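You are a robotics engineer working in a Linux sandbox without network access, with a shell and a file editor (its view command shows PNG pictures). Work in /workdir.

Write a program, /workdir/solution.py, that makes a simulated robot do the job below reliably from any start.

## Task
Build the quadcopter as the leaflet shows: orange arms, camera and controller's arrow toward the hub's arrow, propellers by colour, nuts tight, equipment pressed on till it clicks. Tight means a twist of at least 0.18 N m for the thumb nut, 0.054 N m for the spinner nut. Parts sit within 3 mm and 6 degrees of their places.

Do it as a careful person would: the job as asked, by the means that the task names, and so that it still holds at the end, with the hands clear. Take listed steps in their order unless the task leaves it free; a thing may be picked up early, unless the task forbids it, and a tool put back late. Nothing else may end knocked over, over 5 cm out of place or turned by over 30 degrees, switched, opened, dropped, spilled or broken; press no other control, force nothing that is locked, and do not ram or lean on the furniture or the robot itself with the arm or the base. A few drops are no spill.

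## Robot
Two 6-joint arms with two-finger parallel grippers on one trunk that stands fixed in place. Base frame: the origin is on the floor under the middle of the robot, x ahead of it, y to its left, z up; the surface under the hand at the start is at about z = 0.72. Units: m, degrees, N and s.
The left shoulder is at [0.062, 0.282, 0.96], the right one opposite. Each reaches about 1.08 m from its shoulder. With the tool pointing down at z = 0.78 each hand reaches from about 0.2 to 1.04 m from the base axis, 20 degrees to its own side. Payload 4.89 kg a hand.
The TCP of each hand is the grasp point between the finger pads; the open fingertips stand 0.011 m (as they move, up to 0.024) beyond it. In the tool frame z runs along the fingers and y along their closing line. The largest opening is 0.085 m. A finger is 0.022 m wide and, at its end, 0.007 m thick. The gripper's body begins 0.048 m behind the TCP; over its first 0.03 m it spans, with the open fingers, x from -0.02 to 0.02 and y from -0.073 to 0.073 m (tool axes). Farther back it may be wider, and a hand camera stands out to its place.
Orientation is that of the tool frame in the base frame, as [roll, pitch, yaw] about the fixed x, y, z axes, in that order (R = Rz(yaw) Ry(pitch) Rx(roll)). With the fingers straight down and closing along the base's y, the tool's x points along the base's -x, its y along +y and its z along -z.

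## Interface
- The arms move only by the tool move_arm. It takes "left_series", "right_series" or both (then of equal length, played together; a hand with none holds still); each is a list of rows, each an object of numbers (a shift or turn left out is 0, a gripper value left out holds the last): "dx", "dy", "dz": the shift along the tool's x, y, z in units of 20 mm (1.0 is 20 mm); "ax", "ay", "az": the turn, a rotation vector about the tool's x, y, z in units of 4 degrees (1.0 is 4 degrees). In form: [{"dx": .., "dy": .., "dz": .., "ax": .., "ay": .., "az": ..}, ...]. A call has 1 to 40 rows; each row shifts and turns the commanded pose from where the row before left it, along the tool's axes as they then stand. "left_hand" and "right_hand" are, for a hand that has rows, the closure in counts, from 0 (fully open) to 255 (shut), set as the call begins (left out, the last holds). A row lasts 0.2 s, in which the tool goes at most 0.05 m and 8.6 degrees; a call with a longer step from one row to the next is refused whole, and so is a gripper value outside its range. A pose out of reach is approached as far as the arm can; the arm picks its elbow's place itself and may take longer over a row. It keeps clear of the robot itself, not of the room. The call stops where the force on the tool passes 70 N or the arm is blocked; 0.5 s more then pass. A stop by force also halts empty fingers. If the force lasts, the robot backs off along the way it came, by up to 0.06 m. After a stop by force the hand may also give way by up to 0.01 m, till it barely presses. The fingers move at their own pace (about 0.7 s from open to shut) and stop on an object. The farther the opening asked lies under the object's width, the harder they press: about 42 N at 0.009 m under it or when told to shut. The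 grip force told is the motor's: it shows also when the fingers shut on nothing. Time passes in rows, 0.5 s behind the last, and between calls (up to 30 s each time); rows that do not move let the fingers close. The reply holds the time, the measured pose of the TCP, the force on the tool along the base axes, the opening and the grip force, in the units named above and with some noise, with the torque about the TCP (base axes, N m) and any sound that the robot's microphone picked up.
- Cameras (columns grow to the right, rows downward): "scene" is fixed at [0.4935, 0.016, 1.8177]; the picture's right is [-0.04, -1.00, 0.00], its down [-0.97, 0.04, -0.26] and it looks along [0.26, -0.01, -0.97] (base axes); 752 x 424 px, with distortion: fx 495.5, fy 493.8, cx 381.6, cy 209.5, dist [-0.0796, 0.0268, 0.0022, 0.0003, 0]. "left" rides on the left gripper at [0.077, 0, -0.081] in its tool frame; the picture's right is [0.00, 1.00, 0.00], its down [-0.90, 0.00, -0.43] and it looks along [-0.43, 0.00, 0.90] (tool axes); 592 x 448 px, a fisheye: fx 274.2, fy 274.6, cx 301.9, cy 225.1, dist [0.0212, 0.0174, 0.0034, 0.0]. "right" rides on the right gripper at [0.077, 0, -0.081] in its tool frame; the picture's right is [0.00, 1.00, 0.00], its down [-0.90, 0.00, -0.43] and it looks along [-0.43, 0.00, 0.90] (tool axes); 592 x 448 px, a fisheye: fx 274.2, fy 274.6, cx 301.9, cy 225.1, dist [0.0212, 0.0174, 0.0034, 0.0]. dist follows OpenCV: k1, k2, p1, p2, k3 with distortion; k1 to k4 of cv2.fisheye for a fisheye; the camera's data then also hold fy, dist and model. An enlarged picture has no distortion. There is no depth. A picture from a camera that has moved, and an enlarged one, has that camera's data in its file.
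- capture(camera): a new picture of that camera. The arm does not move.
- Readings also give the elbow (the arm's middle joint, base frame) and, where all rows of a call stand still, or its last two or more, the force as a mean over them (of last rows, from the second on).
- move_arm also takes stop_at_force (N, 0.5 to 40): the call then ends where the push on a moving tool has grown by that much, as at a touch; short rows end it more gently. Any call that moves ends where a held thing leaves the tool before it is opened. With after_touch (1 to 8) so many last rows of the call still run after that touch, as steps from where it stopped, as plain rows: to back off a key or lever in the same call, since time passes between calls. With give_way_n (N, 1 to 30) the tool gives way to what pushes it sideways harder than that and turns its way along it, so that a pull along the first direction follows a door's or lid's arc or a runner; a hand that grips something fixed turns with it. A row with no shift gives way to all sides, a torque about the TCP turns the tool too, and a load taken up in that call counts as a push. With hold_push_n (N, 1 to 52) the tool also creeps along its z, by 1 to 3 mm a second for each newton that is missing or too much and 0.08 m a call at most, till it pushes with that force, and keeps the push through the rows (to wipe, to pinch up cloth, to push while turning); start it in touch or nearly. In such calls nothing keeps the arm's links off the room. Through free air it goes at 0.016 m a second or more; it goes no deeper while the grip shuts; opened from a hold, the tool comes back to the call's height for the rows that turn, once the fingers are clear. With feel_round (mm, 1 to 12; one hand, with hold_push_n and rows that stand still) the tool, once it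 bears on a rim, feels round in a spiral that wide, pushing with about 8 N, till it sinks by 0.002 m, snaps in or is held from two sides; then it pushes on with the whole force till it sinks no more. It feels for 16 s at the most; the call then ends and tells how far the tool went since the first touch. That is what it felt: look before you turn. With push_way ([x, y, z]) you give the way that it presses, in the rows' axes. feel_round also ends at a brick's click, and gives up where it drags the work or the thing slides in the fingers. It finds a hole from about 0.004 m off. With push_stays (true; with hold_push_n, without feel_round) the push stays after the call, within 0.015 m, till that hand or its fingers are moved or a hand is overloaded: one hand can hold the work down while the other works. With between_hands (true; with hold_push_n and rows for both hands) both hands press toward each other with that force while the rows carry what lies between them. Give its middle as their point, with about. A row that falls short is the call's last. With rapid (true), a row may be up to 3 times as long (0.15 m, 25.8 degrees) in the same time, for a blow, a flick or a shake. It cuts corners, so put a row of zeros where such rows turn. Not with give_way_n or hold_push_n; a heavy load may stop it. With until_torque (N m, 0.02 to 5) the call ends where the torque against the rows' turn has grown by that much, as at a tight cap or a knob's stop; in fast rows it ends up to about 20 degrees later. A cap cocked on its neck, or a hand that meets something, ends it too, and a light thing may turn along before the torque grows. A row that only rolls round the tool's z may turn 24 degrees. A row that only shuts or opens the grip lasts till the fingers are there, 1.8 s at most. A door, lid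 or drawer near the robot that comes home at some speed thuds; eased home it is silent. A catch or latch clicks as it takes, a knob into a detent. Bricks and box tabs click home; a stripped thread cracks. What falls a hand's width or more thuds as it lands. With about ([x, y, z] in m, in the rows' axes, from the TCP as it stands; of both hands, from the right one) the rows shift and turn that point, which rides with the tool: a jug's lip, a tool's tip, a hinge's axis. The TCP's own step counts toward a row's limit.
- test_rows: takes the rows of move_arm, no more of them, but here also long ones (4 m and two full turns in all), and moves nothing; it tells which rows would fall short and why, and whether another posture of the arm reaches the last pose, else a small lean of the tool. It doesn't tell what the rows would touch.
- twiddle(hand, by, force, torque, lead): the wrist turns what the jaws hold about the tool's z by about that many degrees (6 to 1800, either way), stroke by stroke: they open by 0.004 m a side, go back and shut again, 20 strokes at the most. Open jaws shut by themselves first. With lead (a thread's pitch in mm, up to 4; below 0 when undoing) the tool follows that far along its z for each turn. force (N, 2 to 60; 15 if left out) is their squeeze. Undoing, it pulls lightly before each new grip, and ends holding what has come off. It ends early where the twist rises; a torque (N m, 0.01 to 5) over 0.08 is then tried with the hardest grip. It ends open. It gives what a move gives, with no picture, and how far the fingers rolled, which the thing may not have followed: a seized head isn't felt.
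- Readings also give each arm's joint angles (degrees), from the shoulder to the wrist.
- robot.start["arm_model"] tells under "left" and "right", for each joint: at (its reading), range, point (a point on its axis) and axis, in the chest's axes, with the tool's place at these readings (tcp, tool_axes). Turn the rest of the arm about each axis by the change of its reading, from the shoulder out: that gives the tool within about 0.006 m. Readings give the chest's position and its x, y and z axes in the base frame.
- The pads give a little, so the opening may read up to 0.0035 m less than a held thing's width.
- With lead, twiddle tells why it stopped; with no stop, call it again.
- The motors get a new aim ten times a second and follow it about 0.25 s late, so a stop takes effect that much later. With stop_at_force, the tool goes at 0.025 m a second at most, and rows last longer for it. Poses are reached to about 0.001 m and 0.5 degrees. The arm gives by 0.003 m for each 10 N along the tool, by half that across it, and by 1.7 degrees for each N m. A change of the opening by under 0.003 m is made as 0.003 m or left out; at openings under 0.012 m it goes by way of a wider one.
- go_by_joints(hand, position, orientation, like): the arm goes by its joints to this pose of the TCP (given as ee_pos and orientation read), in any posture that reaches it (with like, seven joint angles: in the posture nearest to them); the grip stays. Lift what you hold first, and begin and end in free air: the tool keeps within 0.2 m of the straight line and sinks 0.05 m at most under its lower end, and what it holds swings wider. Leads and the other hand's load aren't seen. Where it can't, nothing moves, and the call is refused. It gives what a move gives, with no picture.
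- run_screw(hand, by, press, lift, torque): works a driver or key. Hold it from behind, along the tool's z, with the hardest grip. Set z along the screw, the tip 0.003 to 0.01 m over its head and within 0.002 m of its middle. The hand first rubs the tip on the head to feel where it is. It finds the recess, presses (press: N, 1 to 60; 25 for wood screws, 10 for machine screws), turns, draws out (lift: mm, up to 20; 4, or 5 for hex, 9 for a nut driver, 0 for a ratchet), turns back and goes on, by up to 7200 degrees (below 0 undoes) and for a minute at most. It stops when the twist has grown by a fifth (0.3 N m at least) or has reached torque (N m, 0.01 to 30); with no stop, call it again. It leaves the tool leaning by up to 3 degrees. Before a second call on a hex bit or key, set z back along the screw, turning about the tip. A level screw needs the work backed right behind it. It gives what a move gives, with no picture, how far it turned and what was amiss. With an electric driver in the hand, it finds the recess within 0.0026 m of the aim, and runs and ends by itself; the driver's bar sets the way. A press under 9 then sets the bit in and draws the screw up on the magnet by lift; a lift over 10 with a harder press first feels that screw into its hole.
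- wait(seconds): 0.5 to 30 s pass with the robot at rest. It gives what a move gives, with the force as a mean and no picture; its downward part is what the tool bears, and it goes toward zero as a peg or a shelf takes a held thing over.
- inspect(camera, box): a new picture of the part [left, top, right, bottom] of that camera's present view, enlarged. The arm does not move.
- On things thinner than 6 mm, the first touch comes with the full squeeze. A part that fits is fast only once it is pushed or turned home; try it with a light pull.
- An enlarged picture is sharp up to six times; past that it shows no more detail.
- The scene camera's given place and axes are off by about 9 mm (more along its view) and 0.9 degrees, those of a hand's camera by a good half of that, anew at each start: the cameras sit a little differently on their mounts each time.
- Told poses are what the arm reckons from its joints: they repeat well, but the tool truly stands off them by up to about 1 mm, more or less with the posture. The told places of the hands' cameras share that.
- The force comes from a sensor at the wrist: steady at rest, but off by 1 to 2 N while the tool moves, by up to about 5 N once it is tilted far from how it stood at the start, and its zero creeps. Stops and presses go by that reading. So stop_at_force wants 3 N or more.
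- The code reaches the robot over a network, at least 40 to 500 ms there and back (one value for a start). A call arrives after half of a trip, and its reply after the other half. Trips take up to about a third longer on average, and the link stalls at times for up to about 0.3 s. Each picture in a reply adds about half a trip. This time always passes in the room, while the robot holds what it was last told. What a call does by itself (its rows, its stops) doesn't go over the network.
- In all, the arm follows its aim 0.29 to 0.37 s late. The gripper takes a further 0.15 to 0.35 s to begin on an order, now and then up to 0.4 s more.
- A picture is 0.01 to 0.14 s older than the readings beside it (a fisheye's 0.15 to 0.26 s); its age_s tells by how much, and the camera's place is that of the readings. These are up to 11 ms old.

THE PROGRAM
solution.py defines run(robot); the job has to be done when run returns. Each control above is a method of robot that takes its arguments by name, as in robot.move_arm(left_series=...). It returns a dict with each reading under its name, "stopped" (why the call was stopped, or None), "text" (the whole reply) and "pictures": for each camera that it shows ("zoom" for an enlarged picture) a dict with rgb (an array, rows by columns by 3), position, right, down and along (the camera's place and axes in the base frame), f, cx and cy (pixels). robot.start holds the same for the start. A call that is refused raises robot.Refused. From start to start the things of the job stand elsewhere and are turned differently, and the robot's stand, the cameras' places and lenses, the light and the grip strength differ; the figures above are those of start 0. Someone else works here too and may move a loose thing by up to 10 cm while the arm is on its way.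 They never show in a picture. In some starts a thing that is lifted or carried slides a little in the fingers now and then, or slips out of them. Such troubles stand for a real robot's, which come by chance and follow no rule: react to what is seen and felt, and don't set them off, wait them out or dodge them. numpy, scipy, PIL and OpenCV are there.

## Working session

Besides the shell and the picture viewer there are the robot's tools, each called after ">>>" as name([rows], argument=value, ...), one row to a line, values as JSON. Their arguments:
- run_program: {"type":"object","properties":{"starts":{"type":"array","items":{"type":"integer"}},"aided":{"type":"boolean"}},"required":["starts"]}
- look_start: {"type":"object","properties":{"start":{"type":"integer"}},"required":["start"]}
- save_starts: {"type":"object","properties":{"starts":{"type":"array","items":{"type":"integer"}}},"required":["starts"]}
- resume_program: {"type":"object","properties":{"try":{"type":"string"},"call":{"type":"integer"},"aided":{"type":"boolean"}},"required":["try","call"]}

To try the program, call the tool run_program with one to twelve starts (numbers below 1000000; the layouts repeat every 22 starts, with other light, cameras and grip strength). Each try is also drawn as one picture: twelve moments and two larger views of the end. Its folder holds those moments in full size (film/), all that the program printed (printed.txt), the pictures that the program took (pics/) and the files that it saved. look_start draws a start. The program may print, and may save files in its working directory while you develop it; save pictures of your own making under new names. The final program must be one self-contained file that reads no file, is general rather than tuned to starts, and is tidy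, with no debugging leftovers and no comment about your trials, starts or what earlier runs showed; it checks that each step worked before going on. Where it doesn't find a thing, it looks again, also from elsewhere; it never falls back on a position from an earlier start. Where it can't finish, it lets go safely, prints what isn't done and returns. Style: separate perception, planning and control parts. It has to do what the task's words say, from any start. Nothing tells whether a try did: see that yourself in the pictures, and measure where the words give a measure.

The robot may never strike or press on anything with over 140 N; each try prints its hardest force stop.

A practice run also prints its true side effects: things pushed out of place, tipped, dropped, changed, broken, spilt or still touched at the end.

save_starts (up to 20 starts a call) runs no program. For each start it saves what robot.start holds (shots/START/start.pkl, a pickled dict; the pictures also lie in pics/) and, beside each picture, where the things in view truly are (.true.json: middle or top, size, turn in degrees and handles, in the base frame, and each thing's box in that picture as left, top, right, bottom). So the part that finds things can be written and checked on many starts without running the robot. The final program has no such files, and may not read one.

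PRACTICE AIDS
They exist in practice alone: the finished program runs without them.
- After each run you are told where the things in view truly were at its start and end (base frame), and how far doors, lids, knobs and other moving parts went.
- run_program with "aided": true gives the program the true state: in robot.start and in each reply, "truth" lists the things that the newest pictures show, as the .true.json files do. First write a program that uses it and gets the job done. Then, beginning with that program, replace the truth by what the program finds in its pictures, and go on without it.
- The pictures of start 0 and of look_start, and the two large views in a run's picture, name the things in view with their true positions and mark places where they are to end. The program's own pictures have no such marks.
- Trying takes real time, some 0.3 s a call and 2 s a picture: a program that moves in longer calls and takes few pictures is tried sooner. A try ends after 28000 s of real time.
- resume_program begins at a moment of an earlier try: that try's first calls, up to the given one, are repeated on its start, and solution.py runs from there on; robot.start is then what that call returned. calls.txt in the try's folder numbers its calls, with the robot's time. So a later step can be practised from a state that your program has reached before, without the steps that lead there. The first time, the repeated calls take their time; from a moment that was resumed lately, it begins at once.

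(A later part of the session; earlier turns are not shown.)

```bash
cd /workdir && cat src/d_find.py src/e_linkage.py; ls
```

```text
# ======================================================================================
# Perception: a map of the table and the things on it
# ======================================================================================

CELL = 2 * MM
CORNER, CELLS = np.array([0.2, -0.8]), (550, 800)
LEVELS = np.array([0, 6, 12, 20, 28, 46]) * MM
TINTS = dict(table=('table',), dark=('dark', 'black'), pale=('white', 'grey'), steel=('steel',),
             orange=('orange', 'wood'), yellow=('yellow', 'brass'), red=('red',), blue=('blue',),
             purple=('purple',), green=('green',))
TINT = {name: i for i, name in enumerate(TINTS)}
TINT_OF = np.array([next(i for i, names in enumerate(TINTS.values()) if colour in names) for colour in COLOURS])
MISTAKEN_FOR = (('steel', 'pale', 1.0), ('steel', 'dark', 0.7), ('pale', 'steel', 1.0), ('orange', 'yellow', 0.7),
                ('yellow', 'orange', 0.3), ('red', 'orange', 0.3))


def cell_of(points):
    index = np.rint((np.asarray(points)[..., :2] - CORNER) / CELL).astype(int)
    return np.clip(index[..., 0], 0, CELLS[0] - 1), np.clip(index[..., 1], 0, CELLS[1] - 1)


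def cell_points(mask, z=0.0):
    flat = np.argwhere(mask) * CELL + CORNER
    return np.c_[flat, np.full(len(flat), z)]


def disc(radius):
    cells = int(round(radius / CELL))
    return np.uint8(np.hypot(*np.mgrid[-cells:cells + 1, -cells:cells + 1]) <= cells + 0.3)


def distance_to(mask):
    return cv2.distanceTransform(np.uint8(~mask), cv2.DIST_L2, cv2.DIST_MASK_PRECISE) * CELL


def grown(mask, radius):
    return distance_to(mask) <= radius + 0.3 * CELL


def opened(mask, radius):
    """What is left of a mask without its parts that are narrower than a disc."""
    return grown(~grown(~mask, radius), radius)


def largest_patch(mask):
    labels, count = ndimage.label(mask)
    return labels == 1 + np.argmax(np.bincount(labels.ravel())[1:]) if count else mask


def footprint(shape, T):
    covered = np.zeros(CELLS, bool)
    covered[cell_of(shape.from_above(T, CELL)[0])] = True
    return covered


@functools.cache
def tint_table():
    """For each colour of a 64-step cube, how well it suits each tint (0 to 255): lit or shaded, sharp or blurred."""
    weights = np.float32([0.6, 1, 1])
    cube = to_lab(np.mgrid[:64, :64, :64].reshape(3, 1, -1).T * 4 + 2)[:, 0] * weights
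    gaps = np.full((len(cube), len(TINTS)), np.inf, np.float32)
    for (name, rgb), tint in zip(COLOURS.items(), TINT_OF):
        if name == 'table':
            looks = [np.multiply(rgb, light) + fade * max(1 - light, 0) * X
                     for light in np.arange(0.46, 1.26, 0.07) for fade in (0, 18)]
        else:
            shares = (0.8, 1.0) if tint == TINT['dark'] else (0.6, 0.8, 1.0)
            looks = [light * (share * np.add(rgb, sheen * np.subtract(255, rgb)) + np.multiply(1 - share, COLOURS['table']))
                     for light in (0.8, 0.9, 1.0, 1.15) for share in shares for sheen in (0.0, 0.2)]
        looks = to_lab([np.minimum(looks, 255)])[0] * weights
        gaps[:, tint] = np.minimum(gaps[:, tint], ((looks ** 2).sum(1) - 2 * cube @ looks.T).min(1))
    likely, mix = np.exp(-(gaps - gaps.min(1, keepdims=True)) / 30), np.eye(len(TINTS), dtype=np.float32)
    for tint, other, share in MISTAKEN_FOR:
        mix[TINT[other], TINT[tint]] = share
    return np.uint8(254 * likely / likely.sum(1, keepdims=True) @ mix).reshape(64, 64, 64, -1)


def tints_of(view):
    """Each pixel's tints, after setting the white balance by the table's colour."""
    rgb = np.float32(view.rgb)
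    hue, saturation, value = cv2.split(cv2.cvtColor(rgb / 255, cv2.COLOR_RGB2HSV))
    table = (abs(hue - 182) < 28) & (abs(saturation - 0.28) < 0.16) & (value > 0.35)
    if table.sum() > 500:
        rgb = rgb * np.float32(COLOURS['table']) / np.median(rgb[table], axis=0)
    index = np.uint8(np.minimum(rgb, 255)) // 4
    return tint_table()[index[..., 0], index[..., 1], index[..., 2]]


def blot(mask, view, bodies, margin):
    """Clears the pixels of a mask that show the bodies, with a margin."""
    for shape, T in bodies:
        for solid in shape.solids:
            ends = carry(T, solid.points)[solid.ends]
            pixels = view.project(np.linspace(ends[:, 0], ends[:, 1], 6).reshape(-1, 3))
            outline = cv2.convexHull(np.int32(np.clip(np.rint(pixels), -2000, 2000)))
            cv2.fillConvexPoly(mask, outline, 0)
            cv2.polylines(mask, [outline], True, 0, 2 * margin)


class Chart:
    """The pictures' tints, thrown on level planes over the table and averaged, near views counting most.

    bare marks where any picture shows the table itself.  Bodies that are found are covered: their
    pixels count no more, so that what is left in the end is what nothing explains.
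    """

    def __init__(self, views):
        self.views, self.covered = views, []
        self.tints = [tints_of(view) for view in views]
        self.masks = [view.inside(view.grid).astype(np.uint8, order='C') for view in views]
        for view, mask in zip(views, self.masks):
            blot(mask, view, view.blockers, 7)
        self.layers, self.bare = np.zeros((len(LEVELS), len(TINTS)) + CELLS, np.uint8), np.zeros(CELLS, bool)
        self.paint((0, 0), CELLS, levels=[0])
        top = largest_patch(opened(self.layers[0, TINT['table']] > 150, 8 * MM))
        corners = cv2.boxPoints(cv2.minAreaRect(np.float32(np.argwhere(top)[:, ::-1])))
        self.table = ~grown(cv2.fillConvexPoly(np.zeros(CELLS, np.uint8), np.int32(np.rint(corners)), 1) == 0, 4 * MM)
        self.open = self.table.copy()
        for view, tints in zip(views, self.tints):
            tints[~self.table[cell_of(view.on_level(view.grid, TABLE))], TINT['dark']:TINT['steel'] + 1] //= 4
        self.paint(corners.min(0)[::-1] - 20, corners.max(0)[::-1] + 20)

    def paint(self, low, high, levels=range(len(LEVELS))):
        low, high = (np.clip(np.int32(corner) // 5 * 5, 0, CELLS) for corner in (low, high))
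        window, size = np.s_[low[0]:high[0], low[1]:high[1]], tuple(map(int, high - low))[::-1]
        coarse = np.moveaxis(np.mgrid[low[0] + 2:high[0]:5, low[1] + 2:high[1]:5], 0, -1) * CELL + CORNER
        for k in levels:
            points = np.dstack([coarse, np.full(coarse.shape[:2], TABLE + LEVELS[k])])
            total, weights = np.zeros(size[::-1] + (len(TINTS),), np.float32), np.full(size[::-1], 1e-3, np.float32)
            total[..., TINT['table']] = 180 * weights
            for view, tints, mask in zip(self.views, self.tints, self.masks):
                near = np.float32((0.3 / np.linalg.norm(points - view.origin, axis=2)) ** 8)
                pixels = cv2.resize(np.float32(view.project(points)), size)
                weight = cv2.resize(near, size) * cv2.remap(mask, pixels, None, cv2.INTER_NEAREST)
                thrown = cv2.remap(tints, pixels, None, cv2.INTER_LINEAR)
                total += thrown * weight[..., None]
                weights += weight
                if k == 0:
                    self.bare[window] |= (weight > 1e-3) & (thrown[..., TINT['table']] > 230)
            self.layers[(k, slice(None)) + window] = np.moveaxis(total / weights[..., None], -1, 0)

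    def cover(self, shape, T):
        for view, mask in zip(self.views, self.masks):
            blot(mask, view, [(shape, T)], 2)
        middle, reach = (carry(T, shape.middle)[:2] - CORNER) / CELL, (shape.radius + 0.07) / CELL
        self.paint(middle - reach, middle + reach)
        self.open &= ~grown(footprint(shape, T), 4 * MM)
        self.covered.append((shape, T))

    def leftovers(self):
        """The height of what stands on the table uncovered: wooden rests, and anything unknown."""
        tints = self.layers[2]
        wood = opened((tints[TINT['orange']] > 120) & self.table, 2 * MM)
        other = opened((tints[TINT['table']] < 70) & ~grown(wood, 8 * MM) & ~grown(~self.table, 20 * MM), 6 * MM)
        broad = grown(opened(wood, 13 * MM), 40 * MM)
        return np.maximum(wood * np.where(broad, 19 * MM, 12 * MM), other * 30 * MM)


def mean_under(layers, layer, points, middles, yaws):
    """The mean of some layers under a pattern of points, for each middle (rows) and yaw (columns)."""
    rows, columns = cell_of(middles)
    means = []
    for yaw in yaws:
        steps = np.rint(points @ turn(Z, yaw)[:2, :2].T / CELL).astype(int)
        offsets = (layer * CELLS[0] + steps[:, 0]) * CELLS[1] + steps[:, 1]
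        means.append(layers.take((rows * CELLS[1] + columns)[:, None] + offsets, mode='clip').mean(1))
    return np.stack(means, 1)


def find_leaflet(chart):
    """The pose of the middle of the leaflet's front foot line, x pointing to its back; None if there is none."""
    foot = cell_points(largest_patch(opened(chart.table & ~opened(chart.bare, 6 * MM), 50 * MM)))
    if not len(foot):
        return None
    half = LEAFLET.points[:, 1].max()
    front, side = np.linspace(-half, half, 40), np.linspace(0.01, 0.1, 8)

    def border(out):
        return np.r_[[(-out, y) for y in front], [(x, s * (half + out)) for x in side for s in (-1, 1)]]

    middles = np.mgrid[-0.03:0.1:CELL, -0.06:0.06:CELL, :1].reshape(3, -1).T + [foot[:, 0].min(), foot[:, 1].mean(), TABLE]
    yaws, bare = np.arange(-25, 25.5, 1.0), cv2.GaussianBlur(np.float32(chart.bare), (0, 0), 2)
    scores = mean_under(bare, 0, border(4 * MM), middles, yaws) - mean_under(bare, 0, border(-4 * MM), middles, yaws)
    i, j = np.unravel_index(scores.argmax(), scores.shape)
    return shift(middles[i]) @ turn(Z, yaws[j])


class Stencil:
    """How a shape that rests in a certain way looks from above: patches of one tint, and a rim of table."""

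    def __init__(self, shape, rest):
        points, colours = shape.from_above(rest, 1.2 * MM)
        tree, tints, draw = cKDTree(points[:, :2]), TINT_OF[colours], np.random.default_rng(0).choice
        self.rest, self.main, self.radius = rest, np.bincount(tints).argmax(), np.linalg.norm(points[:, :2], axis=1).max()
        pure = (tints[tree.query(points[:, :2], 13)[1]] == tints[:, None]).mean(1) > 0.9
        layer = abs(points[:, 2:] - LEVELS).argmin(1) * len(TINTS)
        patches = [np.nonzero(pure & (tints == tint))[0] for tint in np.unique(tints)]
        patches = [(len(patch) ** 0.5, draw(patch, min(len(patch) // 3, 90))) for patch in patches if len(patch) > 40]
        self.patches = [(weight / sum(w for w, _ in patches), layer[some] + tints[some], points[some, :2])
                        for weight, some in patches]
        grid = np.mgrid[-40:41, -40:41].reshape(2, -1).T * (self.radius + 12 * MM) / 40
        self.rim = draw(grid[abs(tree.query(grid)[0] - 7 * MM) < 2 * MM], 50)
        self.rim_layer = np.sort(layer)[len(layer) // 4] + TINT['table']

    def match(self, layers, middles, yaws):
        score = 0.2 + mean_under(layers, self.rim_layer, self.rim, middles, yaws) / 320
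        for weight, layer, points in self.patches:
            score *= (0.04 + mean_under(layers, layer, points, middles, yaws) / 265) ** weight
        return score


@functools.cache
def stencils(kind):
    return [Stencil(kind.shape, rest) for rest in (*kind.propped, *kind.rests)]


def tilt_of(T):
    return angle_between(T[:3, 2], Z)


def is_usual(kind, T):
    """Whether a part lies as it is likely to: upright, or, if it is round and tall, on its side."""
    return tilt_of(T) < 15 or (not kind.fold and np.ptp(kind.shape.points[:, 2]) > 15 * MM and tilt_of(T) < 120)


def slack_of(kind, across=3 * MM, yaw=4.0):
    """How far a fit may stray: parts that lean on a batten or holder are free in height and tilt as well."""
    return (across, across, 3 * MM, 4, 4, yaw) if kind.propped else (across, across, 0.4 * MM, 0.4, 0.4, yaw)


def yaws_for(kind, rest, step):
    """The turns about the vertical at which a resting part looks different."""
    if 15 < tilt_of(rest) < 165:
        return np.arange(0, 360, step)
    return np.arange(0, 360 / kind.fold, step) if kind.fold else np.zeros(1)


def guesses(chart, kind, shunned):
    """Scored poses: for each way to rest the best, and the best that faces another way."""
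    allowed = np.ones(CELLS, bool)
    allowed[cell_of(np.reshape(shunned, (-1, 3)))] = False
    allowed = chart.open & ~grown(~allowed, 12 * MM)
    for stencil in stencils(kind):
        likely = grown(chart.layers[1:, stencil.main].max(0) > 90, 4 * MM) & allowed
        stride = 1 if stencil.radius < 20 * MM else 2
        likely[np.arange(CELLS[0]) % stride > 0] = likely[:, np.arange(CELLS[1]) % stride > 0] = False
        middles = cell_points(likely, TABLE)
        yaws = yaws_for(kind, stencil.rest, min(np.degrees(2 * stride * CELL / stencil.radius), 15))
        if len(middles):
            scores = stencil.match(chart.layers, middles, yaws) * (1 if is_usual(kind, stencil.rest) else 0.75)
            for _ in yaws[:2]:
                i, j = np.unravel_index(scores.argmax(), scores.shape)
                yield scores[i, j], shift(middles[i]) @ turn(Z, yaws[j]) @ stencil.rest
                scores[:, abs(wrap(yaws - yaws[j])) < 30] = 0


def nearest_views(views, point, count=3):
    """The views that show a point largest."""
    def shows(view):
        way = unit(point - view.origin)[None]
        return view.inside(view.project(point), 12) and cast(view.blockers, view.origin, way)[3][0] < 0

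    return sorted(filter(shows, views), key=lambda view: view.pixel_size(point))[:count]


def find(chart, kind, shunned=(), least=0.25):
    """The pose of the best match for a kind that the chart still shows, away from shunned places; or None."""
    ranked, fits = sorted(guesses(chart, kind, shunned), key=lambda guess: -guess[0]), []
    for score, T in ranked[:5]:
        if score > max(least, 0.7 * ranked[0][0]):
            views = nearest_views(chart.views, carry(T, kind.shape.middle))
            T = hunt(views, kind.shape, T, shifted(T, 8 * MM, 11), chart.covered)[0]
            T = refine(views, kind.shape, T, slack_of(kind, 2 * MM, 5.0), chart.covered, (4, 3, 2))
            fits.append((score * (0.2 + agreement(views, kind.shape, T, chart.covered)), T))
    return max(fits, key=lambda fit: fit[0])[1] if fits else None


def tint_match(view, tints, shape, T, others):
    """How well the picture has the shape's colours where the shape would be."""
    pixels = view.project(carry(T, shape.points))
    low, high = np.maximum(pixels.min(0), 0), np.minimum(pixels.max(0), view.size - 1)
    grid = np.int32(np.rint(low + np.maximum(high - low, 0) * np.mgrid[0:1:36j, 0:1:36j].reshape(2, -1).T))
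    grid = grid[view.inside(grid)]
    _, colour, _, owner = cast([(shape, T), *others, *view.blockers], view.origin, view.rays(grid))
    grid, colour = grid[owner == 0], colour[owner == 0]
    return tints[grid[:, 1], grid[:, 0], TINT_OF[colour]].sum() / (255.0 * len(grid) + 1)


def identify(views, kind, T, others):
    """The pose of a part near T from close pictures, of all its ways to rest and to face, and how well it fits."""
    shape, spot, tries = kind.shape, shift(*carry(T, kind.shape.middle)[:2], TABLE), []
    for rest in (*kind.propped, *kind.rests):
        if shape.radius < 40 * MM:
            yaws = yaws_for(kind, rest, 15)
        elif angle_between(T[2, :3], rest[2, :3]) < 30:
            yaws = bearing((T @ inverse(rest))[:3, 0]) + np.add.outer([0, 180], np.arange(-12, 13, 4)).ravel()
        else:
            continue
        for yaw in yaws:
            P = spot @ turn(Z, yaw) @ rest
            P, score = hunt(views, shape, P, shifted(P, 12 * MM, 13), others, blur=1.3 * MM)
            tries.append((score, P, rest))
    tints, fits = [tints_of(view) for view in views], []
    for _, P, rest in sorted(tries, key=lambda found: -found[0])[:7]:
        centre = carry(P, shape.middle)
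        P = hunt(views, shape, P, shifted(P, 1.5 * MM, 5, yaws=np.linspace(-1, 1, 7) * 0.16 / shape.radius, centre=centre),
                 others, blur=0.5 * MM)[0]
        P = refine(views, shape, P, slack_of(kind, 2 * MM, 6.0), others, (20, 16, 12, 6, 3)[0 if kind.propped else 2:])
        edges = agreement(views, shape, P, others, 2.0)
        colours = np.mean([tint_match(view, t, shape, P, others) for view, t in zip(views, tints)])
        fits.append((edges * (0.3 + colours) * (1 if is_usual(kind, P) else 0.8), edges, P, rest))
    _, edges, P, rest = max(fits, key=lambda fit: fit[0])
    if not kind.propped:
        P = about(carry(P, shape.middle), swing(P[:3, :3] @ rest[2, :3], Z)) @ P
    sunk = TABLE - carry(P, shape.points)[:, 2].min()
    return shift(0, 0, max(sunk, 0) if kind.propped else sunk) @ P, edges


# ======================================================================================
# Planning: arm postures
# ======================================================================================

DOWN = pose(np.diag([-1.0, 1.0, -1.0]))
SIDES = ('left', 'right')


def spin(vectors, axis, angles):
    """Turns vectors about a unit axis by angles in radians."""
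    c, s = np.cos(angles)[..., None], np.sin(angles)[..., None]
    return vectors * c + np.cross(axis, vectors) * s + (vectors * axis).sum(-1, keepdims=True) * axis * (1 - c)


def angle_round(axis, a, b):
    """The turn about a unit axis, in radians, that takes a toward b."""
    flat = (a * b).sum(-1) - (a * axis).sum(-1) * (b * axis).sum(-1)
    return np.arctan2((np.cross(a, b) * axis).sum(-1), flat)


class Linkage:
    """Closed-form joint angles of one arm, in the posture family that it starts in.

    keep_off holds points of the other arm as that waits.
    """

    def __init__(self, start, side):
        model, used = start['arm_model'][side], [0, 1, 3, 4, 5, 6]
        chest = pose(np.array(start['chest axes']).T, start['chest position'])
        self.zero, self.limits = np.array(model['at'])[used], np.array(model['range'])[used]
        self.points = carry(chest, np.array(model['point'])[used])
        self.axes = unit(np.array(model['axis'])[used] @ chest[:3, :3].T)
        self.tool = chest @ pose(np.array(model['tool_axes']).T, model['tcp'])
        self.wrist = self.points[4] + self.axes[4] * ((self.points[5] - self.points[4]) @ self.axes[4])
        self.keep_off = ()

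    def solve(self, tools):
        """For tool poses: joint angles, the spare to the nearest limit in degrees, and points along the links."""
        moves = np.asarray(tools).reshape(-1, 4, 4) @ np.linalg.inv(self.tool)
        R, base, up, n = moves[:, :3, :3], self.points[0], self.axes[0], self.axes[1]
        wrist = R @ self.wrist + moves[:, :3, 3] - base
        ahead = unit(np.cross(n, up) * (np.cross(n, up) @ (self.wrist - base)))
        reach = np.linalg.norm(np.cross(wrist, up), axis=1)
        aside = (self.wrist - base) @ n
        q1 = angle_round(up, n * aside + ahead * np.sqrt(np.maximum(reach ** 2 - aside ** 2, 1e-9))[:, None], wrist)
        wrist, roll = spin(wrist, up, -q1) + base, spin(R @ self.axes[5], up, -q1)
        yaw = unit(np.cross(n, roll)) * np.sign(np.cross(n, self.axes[5]) @ self.axes[4])
        pitch = angle_round(n, self.axes[4], yaw)
        q5 = angle_round(self.axes[4], self.axes[5], spin(roll, n, -pitch))
        mark = spin(spin(spin(R @ self.tool[:3, 0], up, -q1), n, -pitch), self.axes[4], -q5)
        q6 = angle_round(self.axes[5], self.tool[:3, 0], mark)

        def flat(v):
            return v - (v @ n)[..., None] * n

        upper, fore = flat(self.points[2] - self.points[1]), flat(self.points[3] - self.points[2])
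        fourth = wrist - spin(self.wrist - self.points[3], n, pitch)
        span = flat(fourth - self.points[1])
        cosine = ((span ** 2).sum(1) - upper @ upper - fore @ fore) / (2 * length(upper) * length(fore))
        bent = angle_round(n, upper, fore)
        q3 = np.sign(bent) * np.arccos(np.clip(cosine, -1, 1)) - bent
        q2 = angle_round(n, upper + spin(fore, n, q3), span)
        signs = np.sign(self.axes[2:4] @ n)
        q = self.zero + np.degrees(np.stack([q1, q2, q3 * signs[0], (pitch - q2 - q3) * signs[1], q5, q6], 1))
        middle = self.limits.mean(1)
        q = middle + wrap(q - middle)
        spare = np.minimum(q - self.limits[:, 0], self.limits[:, 1] - q) - [0, 0, 18, 0, 0, 0]
        spare[:, 4] = 70 - abs(abs(q[:, 4]) - 90)
        elbow = self.points[1] + spin(self.points[2] - self.points[1], n, q2)
        knee = wrist - spin(self.wrist - self.points[4], n, pitch)
        links = np.stack([elbow, (elbow + fourth) / 2, fourth, knee, wrist], 1)
        return q, spare.min(1), spin(links - base, up, q1[:, None]) + base
dev
pics
runs
shots
solution.py
src
start0
v
```

```bash
cd /workdir && cat src/f_plan.py
```

```text
# ======================================================================================
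# Planning: free space and paths
# ======================================================================================

def thinned(points, spacing):
    return points[np.unique(np.floor(points / spacing), axis=0, return_index=True)[1]]


def underside(shape, spacing):
    """Points on a shape's edges and on its faces that look along z."""
    over = turn(X, 180)
    return thinned(np.vstack([shape.wire, carry(over, shape.from_above(over, spacing)[0])]), spacing)


@functools.cache
def hand_points(*openings):
    """Points of the fingertips and of the rest of the hand, in the tool frame, for openings in millimetres."""
    fingers = [finger_shape(opening).solids for opening in openings]
    tips = [underside(Shape(solids[k:k + 2]), 4 * MM) for solids in fingers for k in (1, 4)]
    bulk = underside(Shape(fingers[0][::3] + wrist_solids()), 10 * MM)
    return np.vstack([points[(points[:, 2] > points[:, 2].max() - 9 * MM) | (np.arange(len(points)) % 3 == 0)]
                      for points in tips]), bulk


@functools.cache
def load_points(kind):
    return thinned(np.vstack([kind.shape.wire, kind.shape.from_above(np.eye(4), 4 * MM)[0]]), 6 * MM)


class Terrain:
    """The height of all that stands on the table, widened by three margins."""

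    def __init__(self, bodies, leftovers):
        self.height = np.array(leftovers, np.float32)
        for shape, T in bodies:
            points = shape.from_above(T, CELL)[0]
            np.maximum.at(self.height, cell_of(points), points[:, 2] - TABLE)
        self.near, self.wide = (cv2.dilate(self.height, disc(margin)) for margin in (2 * MM, 10 * MM))
        self.far = cv2.dilate(self.height, np.ones((51, 51), np.uint8))

    @staticmethod
    def gaps(height, poses, points):
        placed = points @ poses[:, :3, :3].transpose(0, 2, 1) + poses[:, None, :3, 3]
        return (placed[..., 2] - TABLE - height[cell_of(placed)]).min(1)

    def postures(self, linkage, tools):
        """Joint angles, and the spare to the joints' limits: below zero also where a link would hit something."""
        joints, spare, links = linkage.solve(tools)
        camera = tools[:, :3, :3] @ CAMERA_MOUNT[:3, 3] + tools[:, :3, 3]
        free = (links[..., 2] - TABLE - self.far[cell_of(links)]).min(1) > 70 * MM
        free &= np.linalg.norm(links[:, 2:4] - camera[:, None], axis=2).min(1) > 95 * MM
        for point in linkage.keep_off:
            free &= np.linalg.norm(np.concatenate([links, camera[:, None]], 1) - point, axis=2).min(1) > 0.19
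        return joints, np.where(free, spare, -1.0)

    def room(self, tools, *openings):
        """How much lower each tool pose could be before fingers or hand come too near to something."""
        tips, bulk = hand_points(*(round(opening / MM) for opening in openings))
        return np.minimum(self.gaps(self.near, tools, tips) - 1.1 * MM, self.gaps(self.wide, tools, bulk) - 3 * MM)


def leg(A, B, spin_by):
    """Poses from A to B: the tool's lean changes evenly, while it spins about the vertical by an angle."""
    count = 1 + int(max(length(B[:3, 3] - A[:3, 3]) / 0.015, abs(spin_by) / 7, angle_between(A[:3, 2], B[:3, 2]) / 5))
    shares = np.linspace(0, 1, count + 1)[1:, None]
    leans = [rotation_vector(swing(-Z, T[:3, 2])) for T in (A, B)]
    turns = (Rotation.from_rotvec(leans[0] + shares * (leans[1] - leans[0]), degrees=True)
             * Rotation.from_rotvec((spin_of(A) + shares * spin_by) * Z, degrees=True))
    poses = np.tile(np.eye(4), (count, 1, 1))
    poses[:, :3, :3], poses[:, :3, 3] = turns.as_matrix() @ DOWN[:3, :3], A[:3, 3] + shares * (B[:3, 3] - A[:3, 3])
    return poses


def spin_of(T):
    """A tool's turn about the vertical, once its lean is taken away."""
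    return bearing((swing(T[:3, 2], -Z) @ T @ inverse(DOWN))[:3, 0])


def plan_path(linkage, terrain, A, B, opening, load=np.zeros((0, 3))):
    """Tool poses from A to B that keep hand, load and arm clear and within reach; None if none is found."""
    points = np.vstack([*hand_points(round(opening / MM)), load])
    joints = linkage.solve([A, B])[0]
    spin_by = wrap(spin_of(B) - spin_of(A))
    spin_by += 360 * np.round(((joints[1] - joints[0])[::5] @ np.sign(linkage.axes[::5, 2]) - spin_by) / 360)
    ends = terrain.gaps(terrain.wide, np.array([A, B]), points)
    least_spare = min(terrain.postures(linkage, np.array([A, B]))[1].min(), 2) - 2
    detours = sorted(itertools.product((0, 0.02, 0.045, 0.07, 0.1, 0.15, 0.22), (0, 0.04, 0.1, 0.2), (0, 1)), key=sum)
    for rise, pull, straighten in detours:
        stops = [A]
        for T in (A, B):
            above = shift(0, 0, max(min(A[2, 3], B[2, 3]) + rise - T[2, 3], rise / 4)) @ T
            inward = shift(pull * unit(np.r_[linkage.points[0, :2] - T[:2, 3], 0])) @ above
            inward = about(inward[:3, 3], swing(T[:3, 2], -Z)) @ inward if straighten else inward
            stops += [between(T, above, 0.3 if pull else 1), inward][::1 if T is A else -1]
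        stops.append(B)
        path = np.concatenate([leg(P, Q, spin_by * (k == 2)) for k, (P, Q) in enumerate(zip(stops, stops[1:]))])
        along, spare = terrain.postures(linkage, path)
        from_ends = np.linalg.norm(path[:, None, :3, 3] - [A[:3, 3], B[:3, 3]], axis=2)
        needed = np.minimum((ends + 0.4 * from_ends).min(1), 22 * MM) - MM
        if (spare.min() >= least_spare and abs(np.diff(along, axis=0)).max() < 40
                and (terrain.gaps(terrain.wide, path, points) >= needed).all()):
            return path
    return None


def strain(joints, spare):
    """A cost for postures near the arm's limits."""
    return 0.15 * np.maximum(14 - spare, 0) + (joints[:, 5] / 170) ** 2


def viewpoints(linkage, terrain, point, distance):
    """Tool poses from which the hand's camera can look at a point with the fingers open, and their costs."""
    toward = bearing(point - linkage.points[0])
    leans = [(0, 0)] + [(tilt, toward + side) for tilt in (16, 32, 46) for side in (0, -45, 45, -100, 100)]
    tools = np.array([shift(point) @ turn(Z, way) @ turn(Y, -tilt) @ turn(Z, spin_by - way) @ DOWN
                      @ shift(-carry(CAMERA_MOUNT, far * Z)) for far in (distance, distance + 0.06)
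                      for tilt, way in leans for spin_by in range(0, 360, 30)])
    joints, spare = terrain.postures(linkage, tools)
    sights = point - (tools @ CAMERA_MOUNT)[:, :3, 3]
    slant = np.degrees(np.arccos(-unit(sights)[:, 2]))
    cost = strain(joints, spare) + (slant / 32) ** 2 + 15 * np.linalg.norm(sights, axis=1)
    good = (spare > 3) & (slant < 60) & (terrain.room(tools, WIDEST) > 20 * MM)
    lines = point - sights[:, None] * np.linspace(0.12, 1, 30)[:, None]
    good &= (lines[..., 2] > TABLE + terrain.near[cell_of(lines)]).all(1)
    return tools[good], joints[good], cost[good]


def varied_views(linkage, terrain, point, distance, joints_now, count, turning):
    """Some viewpoints that are easy to reach one after the other and look from different sides, and their cost.

    turning: how much it matters that the hand is turned differently, too.
    """
    tools, joints, costs = viewpoints(linkage, terrain, point, distance)
    sights, chosen, total, alike = unit(point - (tools @ CAMERA_MOUNT)[:, :3, 3]), [], 0.0, np.zeros(len(tools))
    for _ in range(min(count, len(tools))):
        now = costs + alike + abs(joints - joints_now).max(1) / 150
        k = now.argmin()
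        apart = np.linalg.norm(sights - sights[k], axis=1) / 0.6 + turning * np.linalg.norm(tools[:, :3, 0] - tools[k, :3, 0], axis=1)
        alike = np.maximum(alike, 6 * np.maximum(1 + turning - apart, 0))
        chosen, total, joints_now = chosen + [tools[k]], total + now[k], joints[k]
    return chosen, total if len(chosen) == count else np.inf


# ======================================================================================
# Planning: grips, and moving a part from one place to another
# ======================================================================================

LOOK_BACK, LIFT, SPARE_OPENING, RELEASE_OPENING = 70 * MM, 30 * MM, 16 * MM, 9 * MM
OVER = pose(np.diag([1.0, -1.0, -1.0]))


@dataclasses.dataclass
class Transfer:
    """grip: the tool in the part's frame.  skew: how far the jaws are turned from square to the part."""
    side: str
    grip: np.ndarray
    width: float
    opening: float
    skew: float
    goal: np.ndarray

    def tool_for(self, T):
        tool = T @ self.grip
        return about(carry(tool, tip_reach(self.width) * Z), turn(Z, self.skew)) @ tool


def grips_for(kind, T, seating):
    """Tool poses in the frame of a part that lies at T, with their widths and costs."""
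    found = []
    for pinch in kind.pinches:
        if abs((T @ pinch.frame)[2, 1]) > 0.27 or (seating and not pinch.seat_depths):
            continue
        line = np.linspace(-pinch.half, pinch.half, 41)
        offsets, depths = (grid.ravel() for grid in (
            np.meshgrid([0.0], pinch.seat_depths) if seating else
            np.meshgrid(np.array([0, -3, 3, -6, 6]) * MM, np.arange(-6 * MM, pinch.half + 5 * MM, MM))))
        for pitch in np.arange(-kind.lean, kind.lean + 1, 10) if seating else range(0, 360, 15):
            frame = pinch.frame @ turn(Y, pitch) @ OVER
            if (T @ frame)[2, 2] > -0.4:
                continue
            along, across = -np.cos(np.radians(pitch)) * line, -np.sin(np.radians(pitch)) * line
            covered = 2 * pinch.half * ((along <= depths[:, None]) & (abs(across - offsets[:, None]) <= 11 * MM)).mean(1)
            grips = np.tile(frame, (len(depths), 1, 1))
            grips[:, :3, 3] = carry(frame, np.c_[offsets, 0 * depths, depths - tip_reach(pinch.width)])
            cost = 4 * np.maximum(1 - covered / min(2 * pinch.half, 11 * MM), 0) + abs(offsets) / (8 * MM) + pinch.rank
            cost += 0.6 * np.arange(len(depths)) + abs(pitch) / 8 if seating else abs(depths - 0.6 * pinch.half) / (12 * MM)
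            good = covered >= min(3.2 * MM, 1.2 * pinch.half)
            found.append((grips[good], np.full(good.sum(), pinch.width), cost[good]))
    return [np.concatenate(column) for column in zip(*found)] if found else None


def over_table(tools, widths):
    """Whether the pads' corners stay above the table."""
    lowest = (tools[:, 2, 3] + tools[:, 2, 2] * tip_reach(widths) - abs(tools[:, 2, 0]) * PAD_WIDTH / 2
              - abs(tools[:, 2, 1]) * (widths / 2 + 15 * MM))
    return lowest > TABLE + 1.1 * MM


def straddles(shape, grip, width, opening):
    """Whether the hand can close on a part without meeting it anywhere but between the pads."""
    x, y, z = np.abs(carry(inverse(grip), shape.wire) - [0, 0, tip_reach(width)]).T
    behind = carry(inverse(grip), shape.wire)[:, 2] < tip_reach(width) + 0.3 * MM
    fingers = (x < np.where(z < 34 * MM, 12 * MM, 21 * MM)) & (y > width / 2 + MM)
    fingers &= y < opening / 2 + np.interp(z / MM, [4, 6, 34, 44], [9, 15, 16, 34]) * MM
    return not (behind & (fingers | ((z > 62 * MM) & (x < 24 * MM)) | (z > 98 * MM))).any()


def lean_cost(tools):
    return (np.degrees(np.arccos(np.clip(-tools[:, 2, 2], -1, 1))) / 35) ** 2


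def backed(tools, by):
    return tools @ shift(0, 0, -by)


def picks(thing, linkage, terrain, grips, skew, spare_opening):
    """Which of the grips a hand can take a thing with where it lies, the openings for them, and the costs."""
    poses, widths, costs = grips
    tools, tips = thing.pose @ poses, tip_reach(widths)[:, None]
    points = tools[:, :3, 3] + tools[:, :3, 2] * tips
    tools = turn(Z, skew) @ tools
    tools[:, :3, 3] = points - tools[:, :3, 2] * tips
    openings = (widths + PAD_WIDTH * np.sin(np.radians(abs(skew)))) / np.cos(np.radians(skew)) + spare_opening
    good = np.nonzero(over_table(tools, widths) & (openings < WIDEST))[0]
    for stage in (tools, shift(0, 0, LIFT) @ tools, backed(tools, LOOK_BACK)):
        good = good[terrain.postures(linkage, stage[good])[1] > 0]
    costs = costs[good] + lean_cost(tools[good]) + strain(*terrain.postures(linkage, tools[good]))
    order = np.argsort(costs)
    return good[order], tools[good[order]], openings[good[order]], costs[order]


def transfers(thing, goals, goal_costs, linkages, terrain, seating, askew):
    """Ways to take a thing and set it at one of the goal poses, the easiest first.

    The terrain holds all but the thing itself.  seating: the goals are seats on the build, not on the table.
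    askew: the part may be taken with the jaws not square to it.
    """
    grips = grips_for(thing.kind, thing.pose, seating)
    ways = [(0, SPARE_OPENING), (0, 8 * MM)] + [(skew, 10 * MM) for skew in (15, -15, 28, -28, 38, -38) if askew]
    for skew, spare_opening in ways if grips else ():
        options = []
        for side, linkage in linkages.items():
            kept = 0
            for k, tool, opening, cost in zip(*picks(thing, linkage, terrain, grips, skew, spare_opening)):
                grip, width = grips[0][k], grips[1][k]
                puts = goals @ grip
                good = np.nonzero(over_table(puts, np.full(len(puts), width)) & (puts[:, 2, 2] < -0.4))[0]
                if (not len(good) or terrain.room(np.array([tool, tool @ shift(0, 0, -0.03)]), opening, width).min() < 0
                        or not straddles(thing.kind.shape, grip, width, opening)):
                    continue
                for stage in (puts, shift(0, 0, thing.kind.hover + LIFT) @ puts, backed(puts, LOOK_BACK)):
                    good = good[terrain.postures(linkage, stage[good])[1] > 1]
                costs = goal_costs[good] + lean_cost(puts[good]) + strain(*terrain.postures(linkage, puts[good]))
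                tight = terrain.gaps(terrain.wide, tool[None], hand_points(round(opening / MM))[0])[0] < 0
                for j in np.argsort(costs)[:40]:
                    if terrain.room(puts[good[j]][None], width + RELEASE_OPENING)[0] >= 0:
                        options.append((cost + costs[j] + tight, Transfer(side, grip, width, opening, skew, goals[good[j]])))
                        kept += 1
                        break
                if kept >= 25:
                    break
        yield from (transfer for _, transfer in sorted(options, key=lambda option: option[0]))


def free_spots(occupied, table, radius, near, count=10):
    """Places with free table round them, those near a point first, and their costs."""
    clear = np.minimum(distance_to(occupied) - radius, distance_to(~table) - radius + 15 * MM)
    clear[np.arange(CELLS[0]) % 5 > 0] = clear[:, np.arange(CELLS[1]) % 5 > 0] = 0
    spots, clear = cell_points(clear > 22 * MM, TABLE), clear[clear > 22 * MM]
    costs = (4 * np.linalg.norm(spots - near, axis=1) + 40 * np.maximum(70 * MM - clear, 0)
             + 25 * np.maximum(np.linalg.norm(spots[:, :2], axis=1) - 0.74, 0))
    chosen = []
    while len(chosen) < count and np.isfinite(costs).any():
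        chosen.append((spots[costs.argmin()], costs.min()))
        costs = np.where(np.linalg.norm(spots - chosen[-1][0], axis=1) < 60 * MM, np.inf, costs)
    return chosen


@functools.cache
def whole_shape():
    return Shape([solid.moved(step.on_hub) for step in STEPS for solid in step.kind.shape.solids])


def choose_site(fixed, loose, table, linkages):
    """Where to build: clear of what is fixed, with little to clear away, and all seats in reach of both hands."""
    outline = thinned(whole_shape().from_above(np.eye(4), CELL)[0] * [1, 1, 0], 12 * MM)[:, :2]
    feet = np.array([carry(step.on_hub, 97 * MM * X)[:2] for step in STEPS if step.number == 2])
    middles, yaws = np.mgrid[0.46:0.82:0.01, -0.24:0.25:0.02, :1].reshape(3, -1).T + TABLE * Z, np.arange(0, 360, 15)

    def least(distances, points):
        return np.stack([distances[cell_of(middles[:, None, :2] + points @ turn(Z, yaw)[:2, :2].T)].min(1)
                         for yaw in yaws], 1)

    costs = (4 * np.hypot(middles[:, 0] - 0.6, middles[:, 1]))[:, None] + 100 * (least(distance_to(fixed), outline) < 25 * MM)
    edge = least(distance_to(~table), feet)
    costs += 100 * (edge < 20 * MM) + 20 * np.maximum(60 * MM - edge, 0)
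    for thing in loose:
        gap = least(distance_to(footprint(*thing.body)), outline)
        costs += (gap < 30 * MM) * (3 if thing.kind.propped else 1.2) + 10 * np.clip(60 * MM - gap, 0, 30 * MM)
    tools = [np.array([step.on_hub @ twin @ step.kind.pinches[0].frame @ OVER @ shift(0, 0, -20 * MM)
                       for twin in step.kind.twins()[::5 if not step.kind.fold else 1]]) for step in STEPS]
    sites = []
    for i, j in zip(*np.unravel_index(np.argsort(costs, axis=None)[:150], costs.shape)):
        site = shift(middles[i]) @ turn(Z, yaws[j])
        spares = np.array([[linkage.solve(site @ options)[1].max() for linkage in linkages.values()] for options in tools])
        sites.append((costs[i, j] + 0.1 * np.clip(12 - spares, 0, 12).sum() + 50 * (spares.max(1) < 3).sum(), site))
    return min(sites, key=lambda found: found[0])[1]


def resting_goals(thing, rests, spots, facing):
    """New poses for a part on free spots, and their costs.

    Upright, its front should have the bearing given as facing; else its top should point to a side, where the
    hand can lean to stand it up.
    """
    goals, costs, fold = [], [], thing.kind.fold
    for rest in rests:
        upright = tilt_of(rest) < 15
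        twins = [np.eye(4)] if upright else thing.kind.twins()[::1 if fold else 2]
        for (spot, cost), yaw, twin in itertools.product(spots if upright else spots[:4], ROUND[::1 if upright else 2], twins):
            goal = shift(spot) @ turn(Z, yaw) @ rest @ twin
            if not upright:
                cost += abs(abs(bearing(goal[:3, 2])) - 65) / 40
            elif fold and facing is not None:
                cost += abs(wrap(yaw - facing, 360 / fold)) / 60
            alike = angle_between(goal[:3, 2], thing.pose[:3, 2]) < 35 and (
                not (upright and fold) or abs(wrap(yaw - bearing(thing.pose[:3, 0]), 360 / fold)) < 35)
            goals.append(goal)
            costs.append(cost + 20 * (alike and length(spot[:2] - thing.middle[:2]) < 80 * MM))
    return np.array(goals), np.array(costs)


def first_workable(thing, options, linkages, terrain, homes):
    """The first of some transfers for which there are paths to the part and on to the goal; None if there is none."""
    for transfer in itertools.islice(options, 40):
        linkage, tool = linkages[transfer.side], transfer.tool_for(thing.pose)
        above_goal = shift(0, 0, thing.kind.hover + LIFT) @ transfer.goal @ transfer.grip
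        load = carry(inverse(transfer.grip), load_points(thing.kind))
        if (plan_path(linkage, terrain, homes[transfer.side], backed(tool, LOOK_BACK), transfer.opening) is not None
                and plan_path(linkage, terrain, shift(0, 0, LIFT) @ tool, above_goal, transfer.width, load) is not None):
            return transfer
    return None
```

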